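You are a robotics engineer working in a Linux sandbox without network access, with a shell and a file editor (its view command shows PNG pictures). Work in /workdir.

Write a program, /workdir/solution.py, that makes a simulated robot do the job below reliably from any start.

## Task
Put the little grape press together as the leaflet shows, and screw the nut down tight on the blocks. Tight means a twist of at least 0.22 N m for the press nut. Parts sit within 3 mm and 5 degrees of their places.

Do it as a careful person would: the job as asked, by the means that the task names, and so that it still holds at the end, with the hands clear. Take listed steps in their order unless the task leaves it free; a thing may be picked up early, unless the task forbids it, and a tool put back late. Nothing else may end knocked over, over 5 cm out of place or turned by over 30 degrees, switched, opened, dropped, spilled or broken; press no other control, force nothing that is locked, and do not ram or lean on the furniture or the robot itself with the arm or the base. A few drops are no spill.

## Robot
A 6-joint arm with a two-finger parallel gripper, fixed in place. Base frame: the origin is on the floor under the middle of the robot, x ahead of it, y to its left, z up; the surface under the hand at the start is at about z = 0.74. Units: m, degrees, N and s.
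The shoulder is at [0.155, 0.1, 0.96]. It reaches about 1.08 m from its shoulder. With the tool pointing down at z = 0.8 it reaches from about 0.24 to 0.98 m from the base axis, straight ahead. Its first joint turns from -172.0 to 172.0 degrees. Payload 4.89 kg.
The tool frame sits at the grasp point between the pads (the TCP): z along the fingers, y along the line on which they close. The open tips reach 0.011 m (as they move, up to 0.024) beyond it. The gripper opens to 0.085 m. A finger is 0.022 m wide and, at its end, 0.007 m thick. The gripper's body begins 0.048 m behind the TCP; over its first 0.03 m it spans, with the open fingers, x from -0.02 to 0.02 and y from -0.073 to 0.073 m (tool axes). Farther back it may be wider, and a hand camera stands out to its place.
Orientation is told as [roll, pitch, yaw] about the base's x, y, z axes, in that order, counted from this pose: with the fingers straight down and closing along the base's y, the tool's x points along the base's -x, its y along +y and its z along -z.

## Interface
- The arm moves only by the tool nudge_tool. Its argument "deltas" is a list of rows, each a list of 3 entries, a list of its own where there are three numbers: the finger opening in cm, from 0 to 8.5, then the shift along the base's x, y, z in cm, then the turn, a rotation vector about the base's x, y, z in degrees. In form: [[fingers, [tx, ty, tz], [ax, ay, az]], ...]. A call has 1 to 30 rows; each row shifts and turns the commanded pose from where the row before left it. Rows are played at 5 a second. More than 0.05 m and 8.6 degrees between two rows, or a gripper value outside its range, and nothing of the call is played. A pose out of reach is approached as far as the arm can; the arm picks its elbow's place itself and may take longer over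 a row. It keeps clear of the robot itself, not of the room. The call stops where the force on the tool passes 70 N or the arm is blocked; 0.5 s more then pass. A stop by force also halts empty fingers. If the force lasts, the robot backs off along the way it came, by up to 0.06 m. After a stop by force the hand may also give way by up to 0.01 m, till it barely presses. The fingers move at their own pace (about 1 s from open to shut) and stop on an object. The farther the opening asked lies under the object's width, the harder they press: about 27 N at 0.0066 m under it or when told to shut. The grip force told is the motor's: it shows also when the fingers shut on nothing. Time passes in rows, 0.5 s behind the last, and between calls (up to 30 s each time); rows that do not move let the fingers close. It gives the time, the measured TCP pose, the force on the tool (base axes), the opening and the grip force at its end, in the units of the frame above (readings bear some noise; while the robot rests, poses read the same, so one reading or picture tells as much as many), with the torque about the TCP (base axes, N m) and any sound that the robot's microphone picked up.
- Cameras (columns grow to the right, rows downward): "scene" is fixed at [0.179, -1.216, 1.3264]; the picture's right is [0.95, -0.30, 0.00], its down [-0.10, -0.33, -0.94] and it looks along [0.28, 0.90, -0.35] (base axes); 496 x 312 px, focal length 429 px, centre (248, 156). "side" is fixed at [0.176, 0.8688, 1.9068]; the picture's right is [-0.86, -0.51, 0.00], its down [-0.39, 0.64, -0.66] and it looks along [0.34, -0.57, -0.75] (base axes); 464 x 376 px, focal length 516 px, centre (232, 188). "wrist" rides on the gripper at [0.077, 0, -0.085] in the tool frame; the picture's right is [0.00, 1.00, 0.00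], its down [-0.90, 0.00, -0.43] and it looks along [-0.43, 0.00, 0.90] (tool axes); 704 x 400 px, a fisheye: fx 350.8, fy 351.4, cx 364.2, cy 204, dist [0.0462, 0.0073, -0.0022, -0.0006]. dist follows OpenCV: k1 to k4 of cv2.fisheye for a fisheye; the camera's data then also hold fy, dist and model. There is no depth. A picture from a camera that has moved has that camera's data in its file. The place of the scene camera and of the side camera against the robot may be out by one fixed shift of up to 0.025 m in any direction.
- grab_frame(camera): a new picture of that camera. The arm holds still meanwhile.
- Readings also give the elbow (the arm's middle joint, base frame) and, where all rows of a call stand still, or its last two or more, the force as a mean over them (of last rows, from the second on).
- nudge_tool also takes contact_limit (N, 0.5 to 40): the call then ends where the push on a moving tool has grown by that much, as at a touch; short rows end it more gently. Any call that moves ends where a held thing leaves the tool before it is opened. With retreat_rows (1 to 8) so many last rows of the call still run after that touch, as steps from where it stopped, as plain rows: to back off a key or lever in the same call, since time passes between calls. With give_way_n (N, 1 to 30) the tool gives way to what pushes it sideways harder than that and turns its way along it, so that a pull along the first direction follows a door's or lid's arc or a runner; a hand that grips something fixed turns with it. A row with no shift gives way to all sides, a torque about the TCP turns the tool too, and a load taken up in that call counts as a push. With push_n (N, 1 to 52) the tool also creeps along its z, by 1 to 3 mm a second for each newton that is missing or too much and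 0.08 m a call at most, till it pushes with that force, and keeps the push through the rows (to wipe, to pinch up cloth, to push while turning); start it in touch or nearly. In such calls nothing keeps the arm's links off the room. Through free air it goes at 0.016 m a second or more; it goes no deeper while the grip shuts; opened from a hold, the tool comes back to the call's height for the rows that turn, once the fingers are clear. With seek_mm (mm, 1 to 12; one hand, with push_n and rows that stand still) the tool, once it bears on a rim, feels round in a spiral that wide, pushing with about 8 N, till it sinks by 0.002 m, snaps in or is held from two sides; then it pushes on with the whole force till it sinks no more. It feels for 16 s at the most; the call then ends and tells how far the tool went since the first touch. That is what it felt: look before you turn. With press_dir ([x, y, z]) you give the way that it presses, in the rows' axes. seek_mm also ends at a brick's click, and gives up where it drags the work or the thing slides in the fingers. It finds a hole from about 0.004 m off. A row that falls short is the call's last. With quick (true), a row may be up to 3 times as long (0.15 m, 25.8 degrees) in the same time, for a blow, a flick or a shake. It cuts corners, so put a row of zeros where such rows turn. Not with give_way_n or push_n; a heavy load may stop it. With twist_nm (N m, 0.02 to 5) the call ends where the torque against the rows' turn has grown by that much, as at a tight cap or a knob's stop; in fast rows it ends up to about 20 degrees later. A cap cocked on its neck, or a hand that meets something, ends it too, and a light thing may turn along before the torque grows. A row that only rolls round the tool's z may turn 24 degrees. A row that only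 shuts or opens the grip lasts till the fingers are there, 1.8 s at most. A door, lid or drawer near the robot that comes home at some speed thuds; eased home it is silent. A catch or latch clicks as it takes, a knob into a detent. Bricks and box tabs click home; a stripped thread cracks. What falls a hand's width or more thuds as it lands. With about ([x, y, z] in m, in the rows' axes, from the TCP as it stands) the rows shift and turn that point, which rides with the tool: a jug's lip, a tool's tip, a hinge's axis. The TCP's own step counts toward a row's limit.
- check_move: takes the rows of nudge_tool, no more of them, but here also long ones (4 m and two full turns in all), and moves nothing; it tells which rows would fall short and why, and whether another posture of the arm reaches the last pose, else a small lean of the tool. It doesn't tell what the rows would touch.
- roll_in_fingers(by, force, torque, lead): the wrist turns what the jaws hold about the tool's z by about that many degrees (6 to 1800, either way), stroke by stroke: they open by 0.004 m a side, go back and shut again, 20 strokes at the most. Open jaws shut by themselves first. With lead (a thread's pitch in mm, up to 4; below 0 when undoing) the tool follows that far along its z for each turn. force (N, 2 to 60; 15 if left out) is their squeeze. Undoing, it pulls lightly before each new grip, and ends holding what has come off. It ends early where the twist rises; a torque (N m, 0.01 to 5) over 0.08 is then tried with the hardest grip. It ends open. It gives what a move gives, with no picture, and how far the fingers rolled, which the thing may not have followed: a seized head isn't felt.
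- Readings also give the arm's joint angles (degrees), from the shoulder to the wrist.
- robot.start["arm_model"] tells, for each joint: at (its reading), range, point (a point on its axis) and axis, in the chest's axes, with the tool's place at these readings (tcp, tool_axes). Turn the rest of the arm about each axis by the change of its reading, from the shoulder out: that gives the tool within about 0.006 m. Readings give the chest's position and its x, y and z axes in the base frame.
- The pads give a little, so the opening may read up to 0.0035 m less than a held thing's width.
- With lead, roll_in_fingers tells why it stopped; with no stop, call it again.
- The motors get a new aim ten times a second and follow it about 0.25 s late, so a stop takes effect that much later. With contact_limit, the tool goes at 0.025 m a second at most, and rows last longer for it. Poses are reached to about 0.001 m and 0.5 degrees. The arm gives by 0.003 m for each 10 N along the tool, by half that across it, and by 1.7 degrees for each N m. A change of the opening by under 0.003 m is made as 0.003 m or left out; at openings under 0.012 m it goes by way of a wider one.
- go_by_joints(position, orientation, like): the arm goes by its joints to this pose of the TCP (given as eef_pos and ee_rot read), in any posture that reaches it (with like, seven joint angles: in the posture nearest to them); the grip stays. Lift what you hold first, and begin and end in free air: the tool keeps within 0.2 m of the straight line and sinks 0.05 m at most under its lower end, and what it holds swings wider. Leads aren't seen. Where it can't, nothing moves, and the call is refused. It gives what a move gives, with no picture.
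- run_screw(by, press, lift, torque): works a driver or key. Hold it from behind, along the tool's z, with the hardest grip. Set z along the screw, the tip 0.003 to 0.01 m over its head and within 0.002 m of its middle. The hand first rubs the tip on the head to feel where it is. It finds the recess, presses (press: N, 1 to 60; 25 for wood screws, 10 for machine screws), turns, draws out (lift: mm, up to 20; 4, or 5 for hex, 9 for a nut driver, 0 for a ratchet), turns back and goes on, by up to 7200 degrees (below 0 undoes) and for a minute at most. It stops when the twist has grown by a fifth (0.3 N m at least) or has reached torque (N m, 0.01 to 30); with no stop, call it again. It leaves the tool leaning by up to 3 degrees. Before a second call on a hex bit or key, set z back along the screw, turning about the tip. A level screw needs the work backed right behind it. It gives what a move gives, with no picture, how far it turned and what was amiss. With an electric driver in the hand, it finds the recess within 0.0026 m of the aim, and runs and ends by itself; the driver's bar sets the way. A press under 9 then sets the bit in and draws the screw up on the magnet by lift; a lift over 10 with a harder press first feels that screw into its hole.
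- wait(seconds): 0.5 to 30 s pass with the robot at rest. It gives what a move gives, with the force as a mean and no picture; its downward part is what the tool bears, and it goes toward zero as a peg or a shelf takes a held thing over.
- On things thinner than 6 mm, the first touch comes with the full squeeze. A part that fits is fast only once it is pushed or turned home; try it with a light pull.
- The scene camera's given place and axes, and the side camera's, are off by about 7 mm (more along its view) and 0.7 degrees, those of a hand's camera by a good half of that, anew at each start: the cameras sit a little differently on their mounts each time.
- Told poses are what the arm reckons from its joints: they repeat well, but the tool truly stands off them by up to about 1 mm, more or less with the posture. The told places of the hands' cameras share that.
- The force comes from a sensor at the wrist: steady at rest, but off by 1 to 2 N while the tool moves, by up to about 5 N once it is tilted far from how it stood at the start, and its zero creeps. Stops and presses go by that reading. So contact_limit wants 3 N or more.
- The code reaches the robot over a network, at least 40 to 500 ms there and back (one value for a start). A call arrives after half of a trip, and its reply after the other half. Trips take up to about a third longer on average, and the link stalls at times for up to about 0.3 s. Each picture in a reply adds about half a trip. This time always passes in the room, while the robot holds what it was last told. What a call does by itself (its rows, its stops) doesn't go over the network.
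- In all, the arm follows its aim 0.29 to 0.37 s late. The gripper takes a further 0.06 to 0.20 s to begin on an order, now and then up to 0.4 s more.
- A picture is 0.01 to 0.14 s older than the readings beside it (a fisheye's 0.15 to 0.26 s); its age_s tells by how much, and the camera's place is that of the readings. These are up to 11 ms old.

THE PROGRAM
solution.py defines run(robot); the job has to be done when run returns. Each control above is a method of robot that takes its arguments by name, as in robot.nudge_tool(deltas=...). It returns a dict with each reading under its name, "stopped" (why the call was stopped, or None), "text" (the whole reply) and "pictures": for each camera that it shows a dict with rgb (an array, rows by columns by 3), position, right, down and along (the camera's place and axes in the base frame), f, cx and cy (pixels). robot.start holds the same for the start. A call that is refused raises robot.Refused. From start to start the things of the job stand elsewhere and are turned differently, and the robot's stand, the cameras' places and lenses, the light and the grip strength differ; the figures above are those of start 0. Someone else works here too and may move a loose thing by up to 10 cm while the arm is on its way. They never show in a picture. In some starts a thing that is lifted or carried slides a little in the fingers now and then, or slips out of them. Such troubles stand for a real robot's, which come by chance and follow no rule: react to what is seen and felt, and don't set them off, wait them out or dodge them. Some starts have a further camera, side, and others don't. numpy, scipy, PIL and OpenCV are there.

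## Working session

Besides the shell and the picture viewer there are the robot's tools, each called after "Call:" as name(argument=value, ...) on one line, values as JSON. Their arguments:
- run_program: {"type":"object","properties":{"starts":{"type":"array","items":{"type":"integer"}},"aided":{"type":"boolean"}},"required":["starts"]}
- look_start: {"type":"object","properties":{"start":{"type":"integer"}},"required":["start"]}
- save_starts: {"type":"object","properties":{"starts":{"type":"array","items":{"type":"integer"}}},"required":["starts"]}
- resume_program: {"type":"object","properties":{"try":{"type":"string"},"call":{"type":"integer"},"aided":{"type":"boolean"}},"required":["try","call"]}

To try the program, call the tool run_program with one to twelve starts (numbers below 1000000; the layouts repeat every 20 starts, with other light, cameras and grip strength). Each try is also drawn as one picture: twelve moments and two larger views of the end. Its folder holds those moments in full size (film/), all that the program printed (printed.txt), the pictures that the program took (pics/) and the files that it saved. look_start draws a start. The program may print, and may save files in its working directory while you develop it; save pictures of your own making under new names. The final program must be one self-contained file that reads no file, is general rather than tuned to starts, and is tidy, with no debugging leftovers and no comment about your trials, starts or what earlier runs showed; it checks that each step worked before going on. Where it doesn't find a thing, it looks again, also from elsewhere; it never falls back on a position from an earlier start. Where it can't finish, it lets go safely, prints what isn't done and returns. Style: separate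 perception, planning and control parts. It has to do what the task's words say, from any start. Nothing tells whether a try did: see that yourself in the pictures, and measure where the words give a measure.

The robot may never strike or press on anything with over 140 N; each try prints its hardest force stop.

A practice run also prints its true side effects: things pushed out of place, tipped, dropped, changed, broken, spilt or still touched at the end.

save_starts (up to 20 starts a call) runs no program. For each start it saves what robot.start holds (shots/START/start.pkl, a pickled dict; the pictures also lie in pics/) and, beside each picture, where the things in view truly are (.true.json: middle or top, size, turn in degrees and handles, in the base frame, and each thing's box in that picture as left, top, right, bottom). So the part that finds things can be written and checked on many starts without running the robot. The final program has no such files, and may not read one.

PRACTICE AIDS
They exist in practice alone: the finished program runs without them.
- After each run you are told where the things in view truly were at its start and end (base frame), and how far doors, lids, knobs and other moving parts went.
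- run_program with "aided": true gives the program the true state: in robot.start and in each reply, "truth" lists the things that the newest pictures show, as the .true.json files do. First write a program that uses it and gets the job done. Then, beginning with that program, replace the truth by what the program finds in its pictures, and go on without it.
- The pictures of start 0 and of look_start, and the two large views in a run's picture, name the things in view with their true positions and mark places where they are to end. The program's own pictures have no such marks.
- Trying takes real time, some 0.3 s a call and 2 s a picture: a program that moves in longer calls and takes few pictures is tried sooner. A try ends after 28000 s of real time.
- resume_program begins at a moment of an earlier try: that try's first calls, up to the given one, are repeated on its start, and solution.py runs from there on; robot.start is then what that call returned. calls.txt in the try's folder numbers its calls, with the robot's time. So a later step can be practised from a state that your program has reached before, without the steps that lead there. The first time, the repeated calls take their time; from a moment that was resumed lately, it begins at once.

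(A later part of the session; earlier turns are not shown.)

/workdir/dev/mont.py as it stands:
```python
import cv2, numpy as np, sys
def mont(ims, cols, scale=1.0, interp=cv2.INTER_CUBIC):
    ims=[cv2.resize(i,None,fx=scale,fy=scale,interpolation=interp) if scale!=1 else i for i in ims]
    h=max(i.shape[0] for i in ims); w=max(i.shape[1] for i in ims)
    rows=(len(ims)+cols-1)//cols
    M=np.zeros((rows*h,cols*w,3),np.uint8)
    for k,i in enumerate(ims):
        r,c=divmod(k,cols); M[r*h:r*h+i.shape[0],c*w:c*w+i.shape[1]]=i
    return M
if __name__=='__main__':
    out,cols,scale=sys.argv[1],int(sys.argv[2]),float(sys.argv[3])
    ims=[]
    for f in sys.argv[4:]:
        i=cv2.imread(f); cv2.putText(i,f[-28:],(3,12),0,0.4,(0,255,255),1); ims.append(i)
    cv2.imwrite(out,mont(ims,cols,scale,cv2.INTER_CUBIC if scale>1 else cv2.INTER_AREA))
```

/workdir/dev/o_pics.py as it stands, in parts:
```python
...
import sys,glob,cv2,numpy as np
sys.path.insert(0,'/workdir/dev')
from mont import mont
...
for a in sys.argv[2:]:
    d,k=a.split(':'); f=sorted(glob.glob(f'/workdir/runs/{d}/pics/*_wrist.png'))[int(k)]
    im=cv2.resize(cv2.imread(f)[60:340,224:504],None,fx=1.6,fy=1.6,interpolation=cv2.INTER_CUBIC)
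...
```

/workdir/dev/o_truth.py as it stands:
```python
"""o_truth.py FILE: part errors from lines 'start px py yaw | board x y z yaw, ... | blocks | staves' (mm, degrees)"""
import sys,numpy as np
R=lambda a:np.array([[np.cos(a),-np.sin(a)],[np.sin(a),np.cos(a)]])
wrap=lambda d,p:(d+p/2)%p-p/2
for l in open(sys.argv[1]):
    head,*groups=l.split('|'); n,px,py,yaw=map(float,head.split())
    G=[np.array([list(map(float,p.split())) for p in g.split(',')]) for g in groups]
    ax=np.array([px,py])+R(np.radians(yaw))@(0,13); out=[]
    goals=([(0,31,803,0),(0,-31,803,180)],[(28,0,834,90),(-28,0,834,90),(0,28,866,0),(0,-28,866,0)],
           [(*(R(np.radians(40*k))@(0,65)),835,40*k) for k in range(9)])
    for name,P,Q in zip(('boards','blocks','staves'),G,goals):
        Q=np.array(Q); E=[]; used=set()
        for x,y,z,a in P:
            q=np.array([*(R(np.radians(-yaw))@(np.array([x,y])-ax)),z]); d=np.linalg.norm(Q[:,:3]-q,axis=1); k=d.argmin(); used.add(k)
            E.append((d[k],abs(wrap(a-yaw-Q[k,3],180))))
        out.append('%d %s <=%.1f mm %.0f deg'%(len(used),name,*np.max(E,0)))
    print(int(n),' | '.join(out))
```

View /workdir/tmp/v.png

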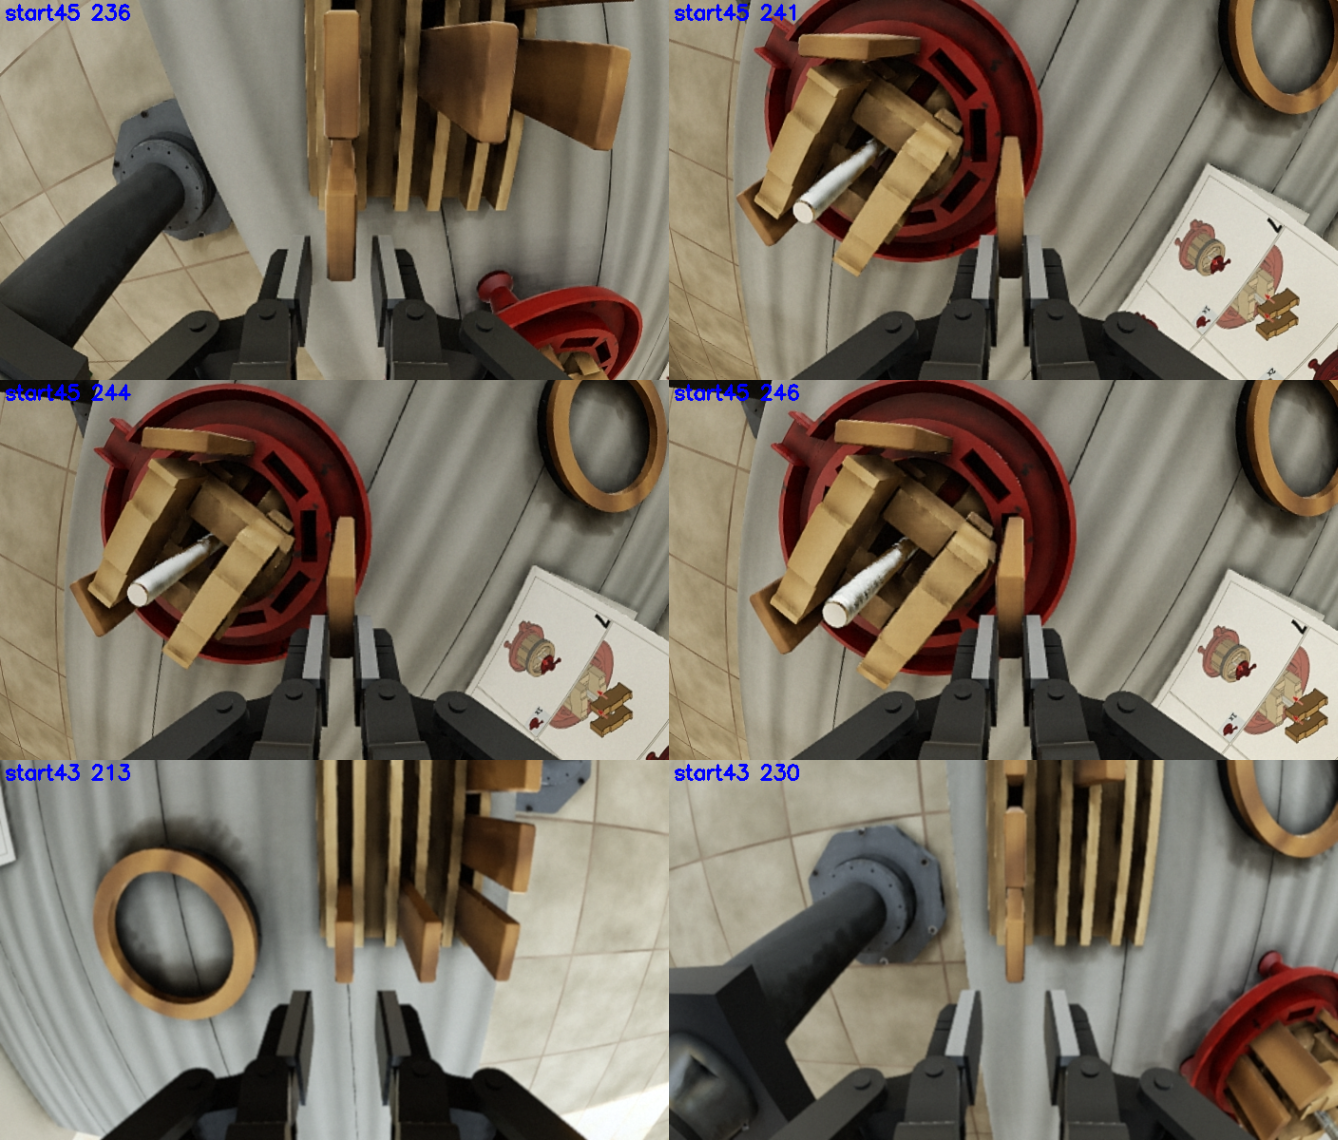

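Call:
run_program(starts=[57,58,59,60,61,62])

```text
start 57: the program ran to its end; ended at 1186 s after 456 calls; force stops 0; side effects: none; picture: runs/035_start57/film.png
truly, at the start (base frame, m): grape press middle [0.419, -0.569, 0.827], turned -129.0 degrees; half board middle [0.281, -0.427, 0.758], turned 14.0 degrees; half board middle [0.092, -0.756, 0.758], turned -167.0 degrees; notched block middle [0.164, -0.505, 0.759], turned 68.0 degrees; notched block middle [-0.018, -0.81, 0.759], turned -82.0 degrees; notched block middle [0.26, -0.722, 0.759], turned -20.0 degrees; notched block middle [0.215, -0.886, 0.759], turned 26.0 degrees; oak stave middle [0.5, -0.202, 0.798], turned -137.0 degrees; oak stave middle [0.462, -0.237, 0.798], turned -137.0 degrees; oak stave middle [0.423, -0.272, 0.798], turned -137.0 degrees; oak stave middle [0.53, -0.235, 0.798], turned -137.0 degrees; oak stave middle [0.492, -0.27, 0.798], turned -137.0 degrees; oak stave middle [0.454, -0.305, 0.798], turned -137.0 degrees; oak stave middle [0.561, -0.268, 0.798], turned -137.0 degrees; oak stave middle [0.523, -0.303, 0.798], turned -137.0 degrees; oak stave middle [0.484, -0.338, 0.798], turned -137.0 degrees
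truly, at the end (base frame, m): grape press middle [0.419, -0.569, 0.827], turned -129.0 degrees; half board middle [0.406, -0.558, 0.803], turned 51.0 degrees; half board middle [0.454, -0.597, 0.803], turned -129.0 degrees; notched block middle [0.412, -0.599, 0.834], turned 141.0 degrees; notched block middle [0.409, -0.559, 0.866], turned -129.0 degrees; notched block middle [0.447, -0.555, 0.834], turned -40.0 degrees; notched block middle [0.452, -0.595, 0.866], turned 51.0 degrees; oak stave middle [0.48, -0.618, 0.835], turned -129.0 degrees; oak stave middle [0.396, -0.521, 0.835], turned -149.0 degrees; oak stave middle [0.442, -0.641, 0.835], turned 11.0 degrees; oak stave middle [0.368, -0.555, 0.835], turned -109.0 degrees; oak stave middle [0.478, -0.535, 0.835], turned -49.0 degrees; oak stave middle [0.368, -0.601, 0.835], turned -69.0 degrees; oak stave middle [0.398, -0.634, 0.835], turned 151.0 degrees; oak stave middle [0.495, -0.576, 0.835], turned -89.0 degrees; oak stave middle [0.44, -0.513, 0.835], turned -9.0 degrees
Trouble: the stave is not where it was.
Trouble: the hoop slipped out of the fingers.
The press is together and its nut is tight.

start 58: the program ran to its end; ended at 1034 s after 425 calls; force stops 0; side effects: none; picture: runs/035_start58/film.png
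truly, at the start (base frame, m): grape press middle [0.648, -0.071, 0.827], turned -87.0 degrees; half board middle [0.518, -0.332, 0.758], turned 162.0 degrees; half board middle [0.528, -0.481, 0.758], turned 90.0 degrees; notched block middle [0.598, -0.24, 0.759], turned -1.0 degrees; notched block middle [0.714, -0.289, 0.759], turned -3.0 degrees; notched block middle [0.816, -0.252, 0.759], turned 120.0 degrees; notched block middle [0.47, -0.217, 0.759], turned 6.0 degrees; oak stave middle [0.514, 0.225, 0.798], turned -90.0 degrees; oak stave middle [0.515, 0.173, 0.798], turned -90.0 degrees; oak stave middle [0.515, 0.121, 0.798], turned -90.0 degrees; oak stave middle [0.559, 0.225, 0.798], turned -90.0 degrees; oak stave middle [0.56, 0.173, 0.798], turned -90.0 degrees; oak stave middle [0.56, 0.121, 0.798], turned -90.0 degrees; oak stave middle [0.604, 0.225, 0.798], turned -90.0 degrees; oak stave middle [0.605, 0.173, 0.798], turned -90.0 degrees; oak stave middle [0.605, 0.121, 0.798], turned -90.0 degrees
truly, at the end (base frame, m): grape press middle [0.648, -0.071, 0.827], turned -87.0 degrees; half board middle [0.631, -0.072, 0.803], turned 93.0 degrees; half board middle [0.693, -0.068, 0.803], turned -87.0 degrees; notched block middle [0.66, -0.042, 0.834], turned 3.0 degrees; notched block middle [0.663, -0.098, 0.834], turned 2.0 degrees; notched block middle [0.634, -0.072, 0.866], turned 93.0 degrees; notched block middle [0.69, -0.07, 0.866], turned -87.0 degrees; oak stave middle [0.726, -0.067, 0.835], turned -87.0 degrees; oak stave middle [0.676, -0.134, 0.835], turned -167.0 degrees; oak stave middle [0.709, -0.026, 0.835], turned -47.0 degrees; oak stave middle [0.601, -0.095, 0.835], turned -67.0 degrees; oak stave middle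 [0.669, -0.005, 0.835], turned -7.0 degrees; oak stave middle [0.632, -0.128, 0.835], turned -27.0 degrees; oak stave middle [0.599, -0.052, 0.835], turned -107.0 degrees; oak stave middle [0.713, -0.109, 0.835], turned -127.0 degrees; oak stave middle [0.626, -0.015, 0.835], turned 33.0 degrees
The press is together and its nut is tight.

start 59: the program ran to its end; ended at 1286 s after 502 calls; force stops 0; side effects: none; picture: runs/035_start59/film.png
truly, at the start (base frame, m): grape press middle [0.707, -0.035, 0.827], turned -93.0 degrees; half board middle [0.749, -0.244, 0.758], turned -177.0 degrees; half board middle [0.558, -0.354, 0.758], turned -93.0 degrees; notched block middle [0.743, -0.382, 0.759], turned -176.0 degrees; notched block middle [0.89, -0.363, 0.759], turned 71.0 degrees; notched block middle [0.676, -0.456, 0.759], turned 25.0 degrees; notched block middle [0.909, -0.228, 0.759], turned -30.0 degrees; oak stave middle [0.659, 0.264, 0.798], turned -79.0 degrees; oak stave middle [0.669, 0.213, 0.798], turned -79.0 degrees; oak stave middle [0.679, 0.161, 0.798], turned -79.0 degrees; oak stave middle [0.703, 0.272, 0.798], turned -79.0 degrees; oak stave middle [0.713, 0.221, 0.798], turned -79.0 degrees; oak stave middle [0.723, 0.17, 0.798], turned -79.0 degrees; oak stave middle [0.747, 0.281, 0.798], turned -79.0 degrees; oak stave middle [0.757, 0.23, 0.798], turned -79.0 degrees; oak stave middle [0.767, 0.179, 0.798], turned -79.0 degrees
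truly, at the end (base frame, m): grape press middle [0.708, -0.035, 0.827], turned -93.0 degrees; half board middle [0.69, -0.035, 0.803], turned 87.0 degrees; half board middle [0.752, -0.038, 0.803], turned -93.0 degrees; notched block middle [0.723, -0.008, 0.834], turned 176.0 degrees; notched block middle [0.749, -0.038, 0.866], turned 86.0 degrees; notched block middle [0.693, -0.034, 0.866], turned 86.0 degrees; notched block middle [0.719, -0.064, 0.834], turned -4.0 degrees; oak stave middle [0.66, -0.011, 0.835], turned -113.0 degrees; oak stave middle [0.768, -0.08, 0.835], turned -133.0 degrees; oak stave middle [0.691, 0.022, 0.835], turned 27.0 degrees; oak stave middle [0.785, -0.04, 0.835], turned 87.0 degrees; oak stave middle [0.735, 0.027, 0.835], turned -13.0 degrees; oak stave middle [0.685, -0.091, 0.835], turned -33.0 degrees; oak stave middle [0.659, -0.055, 0.835], turned -73.0 degrees; oak stave middle [0.728, -0.1, 0.835], turned 7.0 degrees; oak stave middle [0.772, 0.003, 0.835], turned -53.0 degrees
Trouble: the block slipped out of the fingers.
Trouble: the stave slipped out of the fingers.
Trouble: the stave is not where it was.
The press is together and its nut is tight.

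start 60: the program ran to its end; ended at 1273 s after 491 calls; force stops 0; side effects: none; picture: runs/035_start60/film.png
truly, at the start (base frame, m): grape press middle [0.575, 0.011, 0.827], turned 4.0 degrees; half board middle [0.386, 0.067, 0.758], turned 128.0 degrees; half board middle [0.583, -0.351, 0.758], turned -131.0 degrees; notched block middle [0.593, -0.215, 0.759], turned 111.0 degrees; notched block middle [0.431, -0.241, 0.759], turned 130.0 degrees; notched block middle [0.787, -0.06, 0.759], turned 78.0 degrees; notched block middle [0.793, -0.345, 0.759], turned 130.0 degrees; oak stave middle [0.479, 0.317, 0.798], turned -93.0 degrees; oak stave middle [0.476, 0.265, 0.798], turned -93.0 degrees; oak stave middle [0.473, 0.213, 0.798], turned -93.0 degrees; oak stave middle [0.524, 0.314, 0.798], turned -93.0 degrees; oak stave middle [0.521, 0.262, 0.798], turned -93.0 degrees; oak stave middle [0.518, 0.21, 0.798], turned -93.0 degrees; oak stave middle [0.568, 0.312, 0.798], turned -93.0 degrees; oak stave middle [0.566, 0.26, 0.798], turned -93.0 degrees; oak stave middle [0.563, 0.208, 0.798], turned -93.0 degrees
truly, at the end (base frame, m): grape press middle [0.575, 0.011, 0.827], turned 4.0 degrees; half board middle [0.577, -0.008, 0.803], turned -176.0 degrees; half board middle [0.573, 0.055, 0.803], turned 4.0 degrees; notched block middle [0.547, 0.022, 0.834], turned 93.0 degrees; notched block middle [0.574, 0.052, 0.866], turned -176.0 degrees; notched block middle [0.603, 0.025, 0.834], turned 94.0 degrees; notched block middle [0.576, -0.004, 0.866], turned -177.0 degrees; oak stave middle [0.57, 0.089, 0.835], turned -176.0 degrees; oak stave middle [0.637, 0.04, 0.835], turned -76.0 degrees; oak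 stave middle [0.529, 0.071, 0.835], turned 44.0 degrees; oak stave middle [0.601, -0.036, 0.835], turned -156.0 degrees; oak stave middle [0.509, 0.031, 0.835], turned -96.0 degrees; oak stave middle [0.633, -0.005, 0.835], turned -116.0 degrees; oak stave middle [0.557, -0.038, 0.835], turned 164.0 degrees; oak stave middle [0.613, 0.076, 0.835], turned -36.0 degrees; oak stave middle [0.52, -0.012, 0.835], turned 124.0 degrees
Trouble: the block slipped out of the fingers.
Trouble: the block slipped out of the fingers.
Trouble: the stave is not where it was.
The press is together and its nut is tight.

start 61: the program ran to its end; ended at 1086 s after 440 calls; force stops 0; side effects: none; picture: runs/035_start61/film.png
truly, at the start (base frame, m): grape press middle [0.485, 0.05, 0.827], turned 179.0 degrees; half board middle [0.723, -0.038, 0.758], turned -1.0 degrees; half board middle [0.484, -0.162, 0.758], turned -95.0 degrees; notched block middle [0.467, -0.29, 0.759], turned 76.0 degrees; notched block middle [0.74, 0.035, 0.759], turned -17.0 degrees; notched block middle [0.692, -0.349, 0.759], turned 152.0 degrees; notched block middle [0.602, -0.427, 0.759], turned -155.0 degrees; oak stave middle [0.43, 0.341, 0.798], turned -80.0 degrees; oak stave middle [0.439, 0.29, 0.798], turned -80.0 degrees; oak stave middle [0.448, 0.239, 0.798], turned -80.0 degrees; oak stave middle [0.474, 0.349, 0.798], turned -80.0 degrees; oak stave middle [0.483, 0.298, 0.798], turned -80.0 degrees; oak stave middle [0.492, 0.247, 0.798], turned -80.0 degrees; oak stave middle [0.519, 0.357, 0.798], turned -80.0 degrees; oak stave middle [0.528, 0.306, 0.798], turned -80.0 degrees; oak stave middle [0.537, 0.255, 0.798], turned -80.0 degrees
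truly, at the end (base frame, m): grape press middle [0.485, 0.05, 0.827], turned 179.0 degrees; half board middle [0.485, 0.005, 0.803], turned 180.0 degrees; half board middle [0.485, 0.068, 0.803], turned -1.0 degrees; notched block middle [0.513, 0.036, 0.834], turned 89.0 degrees; notched block middle [0.457, 0.037, 0.834], turned -91.0 degrees; notched block middle [0.486, 0.065, 0.866], turned 178.0 degrees; notched block middle [0.484, 0.008, 0.866], turned 179.0 degrees; oak stave middle [0.508, 0.098, 0.835], turned -21.0 degrees; oak stave middle [0.443, -0.012, 0.835], turned -41.0 degrees; oak stave middle [0.541, 0.068, 0.835], turned -61.0 degrees; oak stave middle [0.463, 0.098, 0.835], turned -161.0 degrees; oak stave middle [0.549, 0.025, 0.835], turned -101.0 degrees; oak stave middle [0.428, 0.069, 0.835], turned -120.0 degrees; oak stave middle [0.484, -0.028, 0.835], turned 179.0 degrees; oak stave middle [0.421, 0.026, 0.835], turned -81.0 degrees; oak stave middle [0.526, -0.013, 0.835], turned -141.0 degrees
The press is together and its nut is tight.

start 62: the program ran to its end; ended at 1292 s after 499 calls; force stops 0; side effects: none; picture: runs/035_start62/film.png
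truly, at the start (base frame, m): grape press middle [0.473, -0.606, 0.827], turned -137.0 degrees; half board middle [0.2, -0.644, 0.758], turned -121.0 degrees; half board middle [0.097, -0.944, 0.758], turned 141.0 degrees; notched block middle [0.201, -0.753, 0.759], turned 58.0 degrees; notched block middle [0.394, -0.839, 0.759], turned 5.0 degrees; notched block middle [0.366, -0.448, 0.759], turned 152.0 degrees; notched block middle [0.05, -0.731, 0.759], turned 28.0 degrees; oak stave middle [0.598, -0.264, 0.798], turned -146.0 degrees; oak stave middle [0.555, -0.293, 0.798], turned -146.0 degrees; oak stave middle [0.512, -0.322, 0.798], turned -146.0 degrees; oak stave middle [0.623, -0.301, 0.798], turned -146.0 degrees; oak stave middle [0.58, -0.33, 0.798], turned -146.0 degrees; oak stave middle [0.537, -0.36, 0.798], turned -146.0 degrees; oak stave middle [0.648, -0.338, 0.798], turned -146.0 degrees; oak stave middle [0.605, -0.368, 0.798], turned -146.0 degrees; oak stave middle [0.562, -0.397, 0.798], turned -146.0 degrees
truly, at the end (base frame, m): grape press middle [0.473, -0.606, 0.827], turned -137.0 degrees; half board middle [0.502, -0.639, 0.803], turned -137.0 degrees; half board middle [0.46, -0.593, 0.803], turned 42.0 degrees; notched block middle [0.462, -0.596, 0.866], turned 42.0 degrees; notched block middle [0.46, -0.635, 0.834], turned 132.0 degrees; notched block middle [0.502, -0.598, 0.834], turned 132.0 degrees; notched block middle [0.499, -0.637, 0.866], turned 42.0 degrees; oak stave middle [0.525, -0.664, 0.835], turned -137.0 degrees; oak stave middle [0.456, -0.556, 0.835], turned -157.0 degrees; oak stave middle [0.484, -0.68, 0.835], turned -177.0 degrees; oak stave middle [0.423, -0.586, 0.835], turned -118.0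 degrees; oak stave middle [0.536, -0.581, 0.835], turned 123.0 degrees; oak stave middle [0.417, -0.63, 0.835], turned -77.0 degrees; oak stave middle [0.441, -0.667, 0.835], turned 143.0 degrees; oak stave middle [0.546, -0.625, 0.835], turned -97.0 degrees; oak stave middle [0.501, -0.553, 0.835], turned -18.0 degrees
Trouble: the stave slipped out of the fingers.
Trouble: the hoop slipped out of the fingers.
The press is together and its nut is tight.
```

```bash
cd /workdir && cat > tmp/truth35.txt <<'EOF'
57 419 -569 -129 | 406 -558 803 51, 454 -597 803 -129 | 412 -599 834 141, 409 -559 866 -129, 447 -555 834 -40, 452 -595 866 51 | 480 -618 835 -129, 396 -521 835 -149, 442 -641 835 11, 368 -555 835 -109, 478 -535 835 -49, 368 -601 835 -69, 398 -634 835 151, 495 -576 835 -89, 440 -513 835 -9
58 648 -71 -87 | 631 -72 803 93, 693 -68 803 -87 | 660 -42 834 3, 663 -98 834 2, 634 -72 866 93, 690 -70 866 -87 | 726 -67 835 -87, 676 -134 835 -167, 709 -26 835 -47, 601 -95 835 -67, 669 -5 835 -7, 632 -128 835 -27, 599 -52 835 -107, 713 -109 835 -127, 626 -15 835 33
59 708 -35 -93 | 690 -35 803 87, 752 -38 803 -93 | 723 -8 834 176, 749 -38 866 86, 693 -34 866 86, 719 -64 834 -4 | 660 -11 835 -113, 768 -80 835 -133, 691 22 835 27, 785 -40 835 87, 735 27 835 -13, 685 -91 835 -33, 659 -55 835 -73, 728 -100 835 7, 772 3 835 -53
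60 575 11 4 | 577 -8 803 -176, 573 55 803 4 | 547 22 834 93, 574 52 866 -176, 603 25 834 94, 576 -4 866 -177 | 570 89 835 -176, 637 40 835 -76, 529 71 835 44, 601 -36 835 -156, 509 31 835 -96, 633 -5 835 -116, 557 -38 835 164, 613 76 835 -36, 520 -12 835 124
61 485 50 179 | 485 5 803 180, 485 68 803 -1 | 513 36 834 89, 457 37 834 -91, 486 65 866 178, 484 8 866 179 | 508 98 835 -21, 443 -12 835 -41, 541 68 835 -61, 463 98 835 -161, 549 25 835 -101, 428 69 835 -120, 484 -28 835 179, 421 26 835 -81, 526 -13 835 -141
62 473 -606 -137 | 502 -639 803 -137, 460 -593 803 42 | 462 -596 866 42, 460 -635 834 132, 502 -598 834 132, 499 -637 866 42 | 525 -664 835 -137, 456 -556 835 -157, 484 -680 835 -177, 423 -586 835 -118, 536 -581 835 123, 417 -630 835 -77, 441 -667 835 143, 546 -625 835 -97, 501 -553 835 -18
EOF
python3 dev/o_truth.py tmp/truth35.txt; rm -f tmp/v.png; python3 - <<'EOF'
import cv2,sys,glob,numpy as np
sys.path.insert(0,'/workdir/dev')
from mont import mont
ims=[]
for s in range(57,63):
    d=f'/workdir/runs/035_start{s}'
    a=cv2.imread(sorted(glob.glob(d+'/film/*.png'))[-1]); a=cv2.resize(a,(440,int(440*a.shape[0]/a.shape[1])),interpolation=cv2.INTER_AREA)[:260]
    a=cv2.copyMakeBorder(a,0,260-a.shape[0],0,0,0)
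    b=cv2.resize(cv2.imread(sorted(glob.glob(d+'/pics/*_wrist.png'))[-4])[60:340,224:504],(260,260),interpolation=cv2.INTER_AREA)
    im=np.hstack([a,b]); cv2.putText(im,str(s),(5,22),0,.8,(255,0,0),2); ims.append(im)
cv2.imwrite('/workdir/tmp/v.png',mont(ims,2,1.0,cv2.INTER_AREA))
EOF
cat runs/03[345]_start*/printed.txt | sort | uniq -c | sort -rn; grep -l "slipped" runs/03[345]_start*/printed.txt | wc -l; for d in runs/03[345]_start*; do cmp -s solution.py $d/solution.py || echo DIFFERENT $d; done; grep -n "note(\|err(\|truth\|pickle\|print(" solution.py
```

```text
57 2 boards <=1.0 mm 0 deg | 4 blocks <=1.7 mm 1 deg | 9 staves <=1.1 mm 0 deg
58 2 boards <=1.3 mm 0 deg | 4 blocks <=1.6 mm 1 deg | 9 staves <=0.9 mm 0 deg
59 2 boards <=0.9 mm 0 deg | 4 blocks <=0.9 mm 1 deg | 9 staves <=1.4 mm 0 deg
60 2 boards <=1.3 mm 0 deg | 4 blocks <=1.9 mm 1 deg | 9 staves <=1.0 mm 0 deg
61 2 boards <=1.3 mm 1 deg | 4 blocks <=1.0 mm 1 deg | 9 staves <=1.8 mm 1 deg
62 2 boards <=1.3 mm 1 deg | 4 blocks <=2.2 mm 1 deg | 9 staves <=1.8 mm 1 deg
     20 The press is together and its nut is tight.
      5 Trouble: the stave slipped out of the fingers.
      5 Trouble: the stave is not where it was.
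      5 Trouble: the block slipped out of the fingers.
      3 Trouble: the half board slipped out of the fingers.
      2 Trouble: the stave does not go into its place.
      2 Trouble: the hoop slipped out of the fingers.
      2 Trouble: the half board may not have stayed in its place.
      2 Trouble: the half board is not where it was.
      1 Trouble: a block had to be pushed into the open.
9
2323:                print(f"Trouble: {latest}.")
2337:        print("Not done: " + "; ".join(undone) + "." if undone else "The press is together and its nut is tight.")
2345:        print(f"The robot refused a call: {refusal}")
```

View /workdir/tmp/v.png

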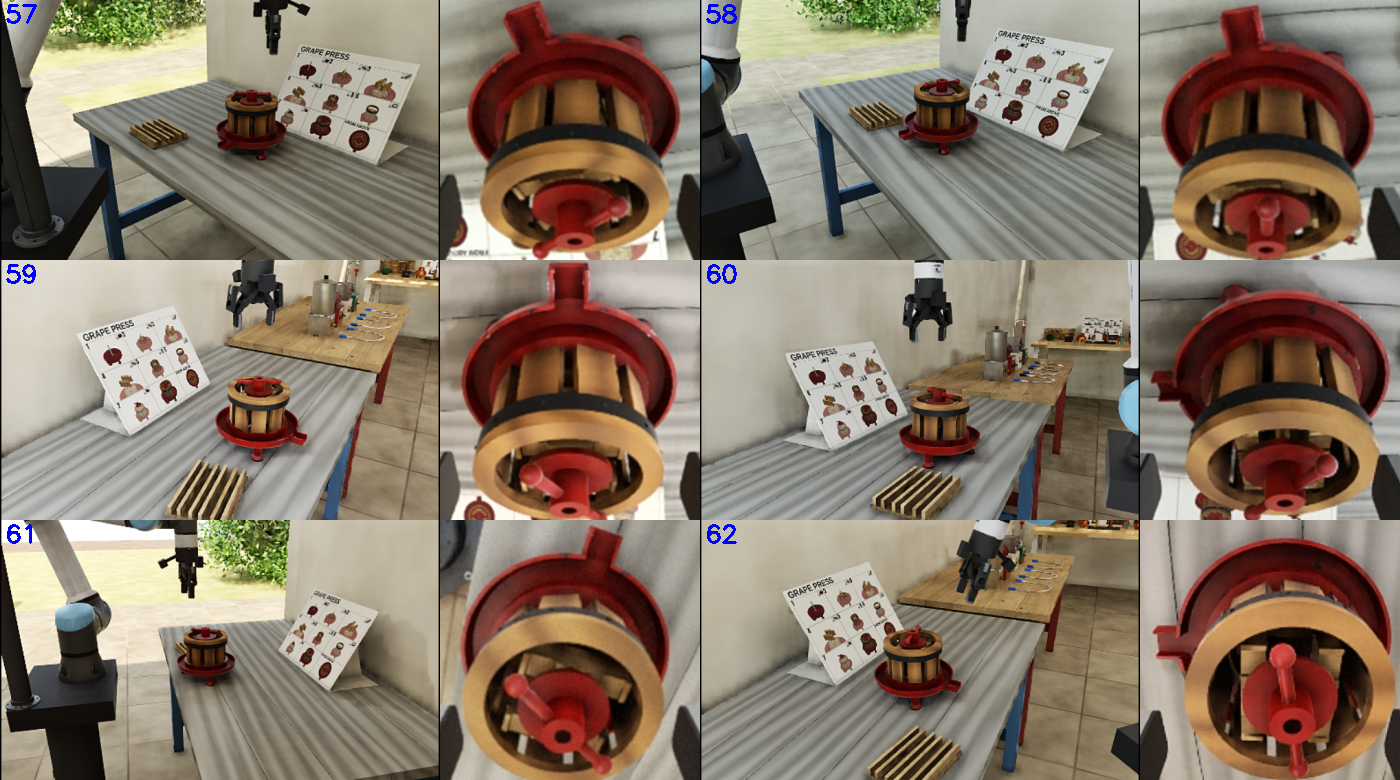

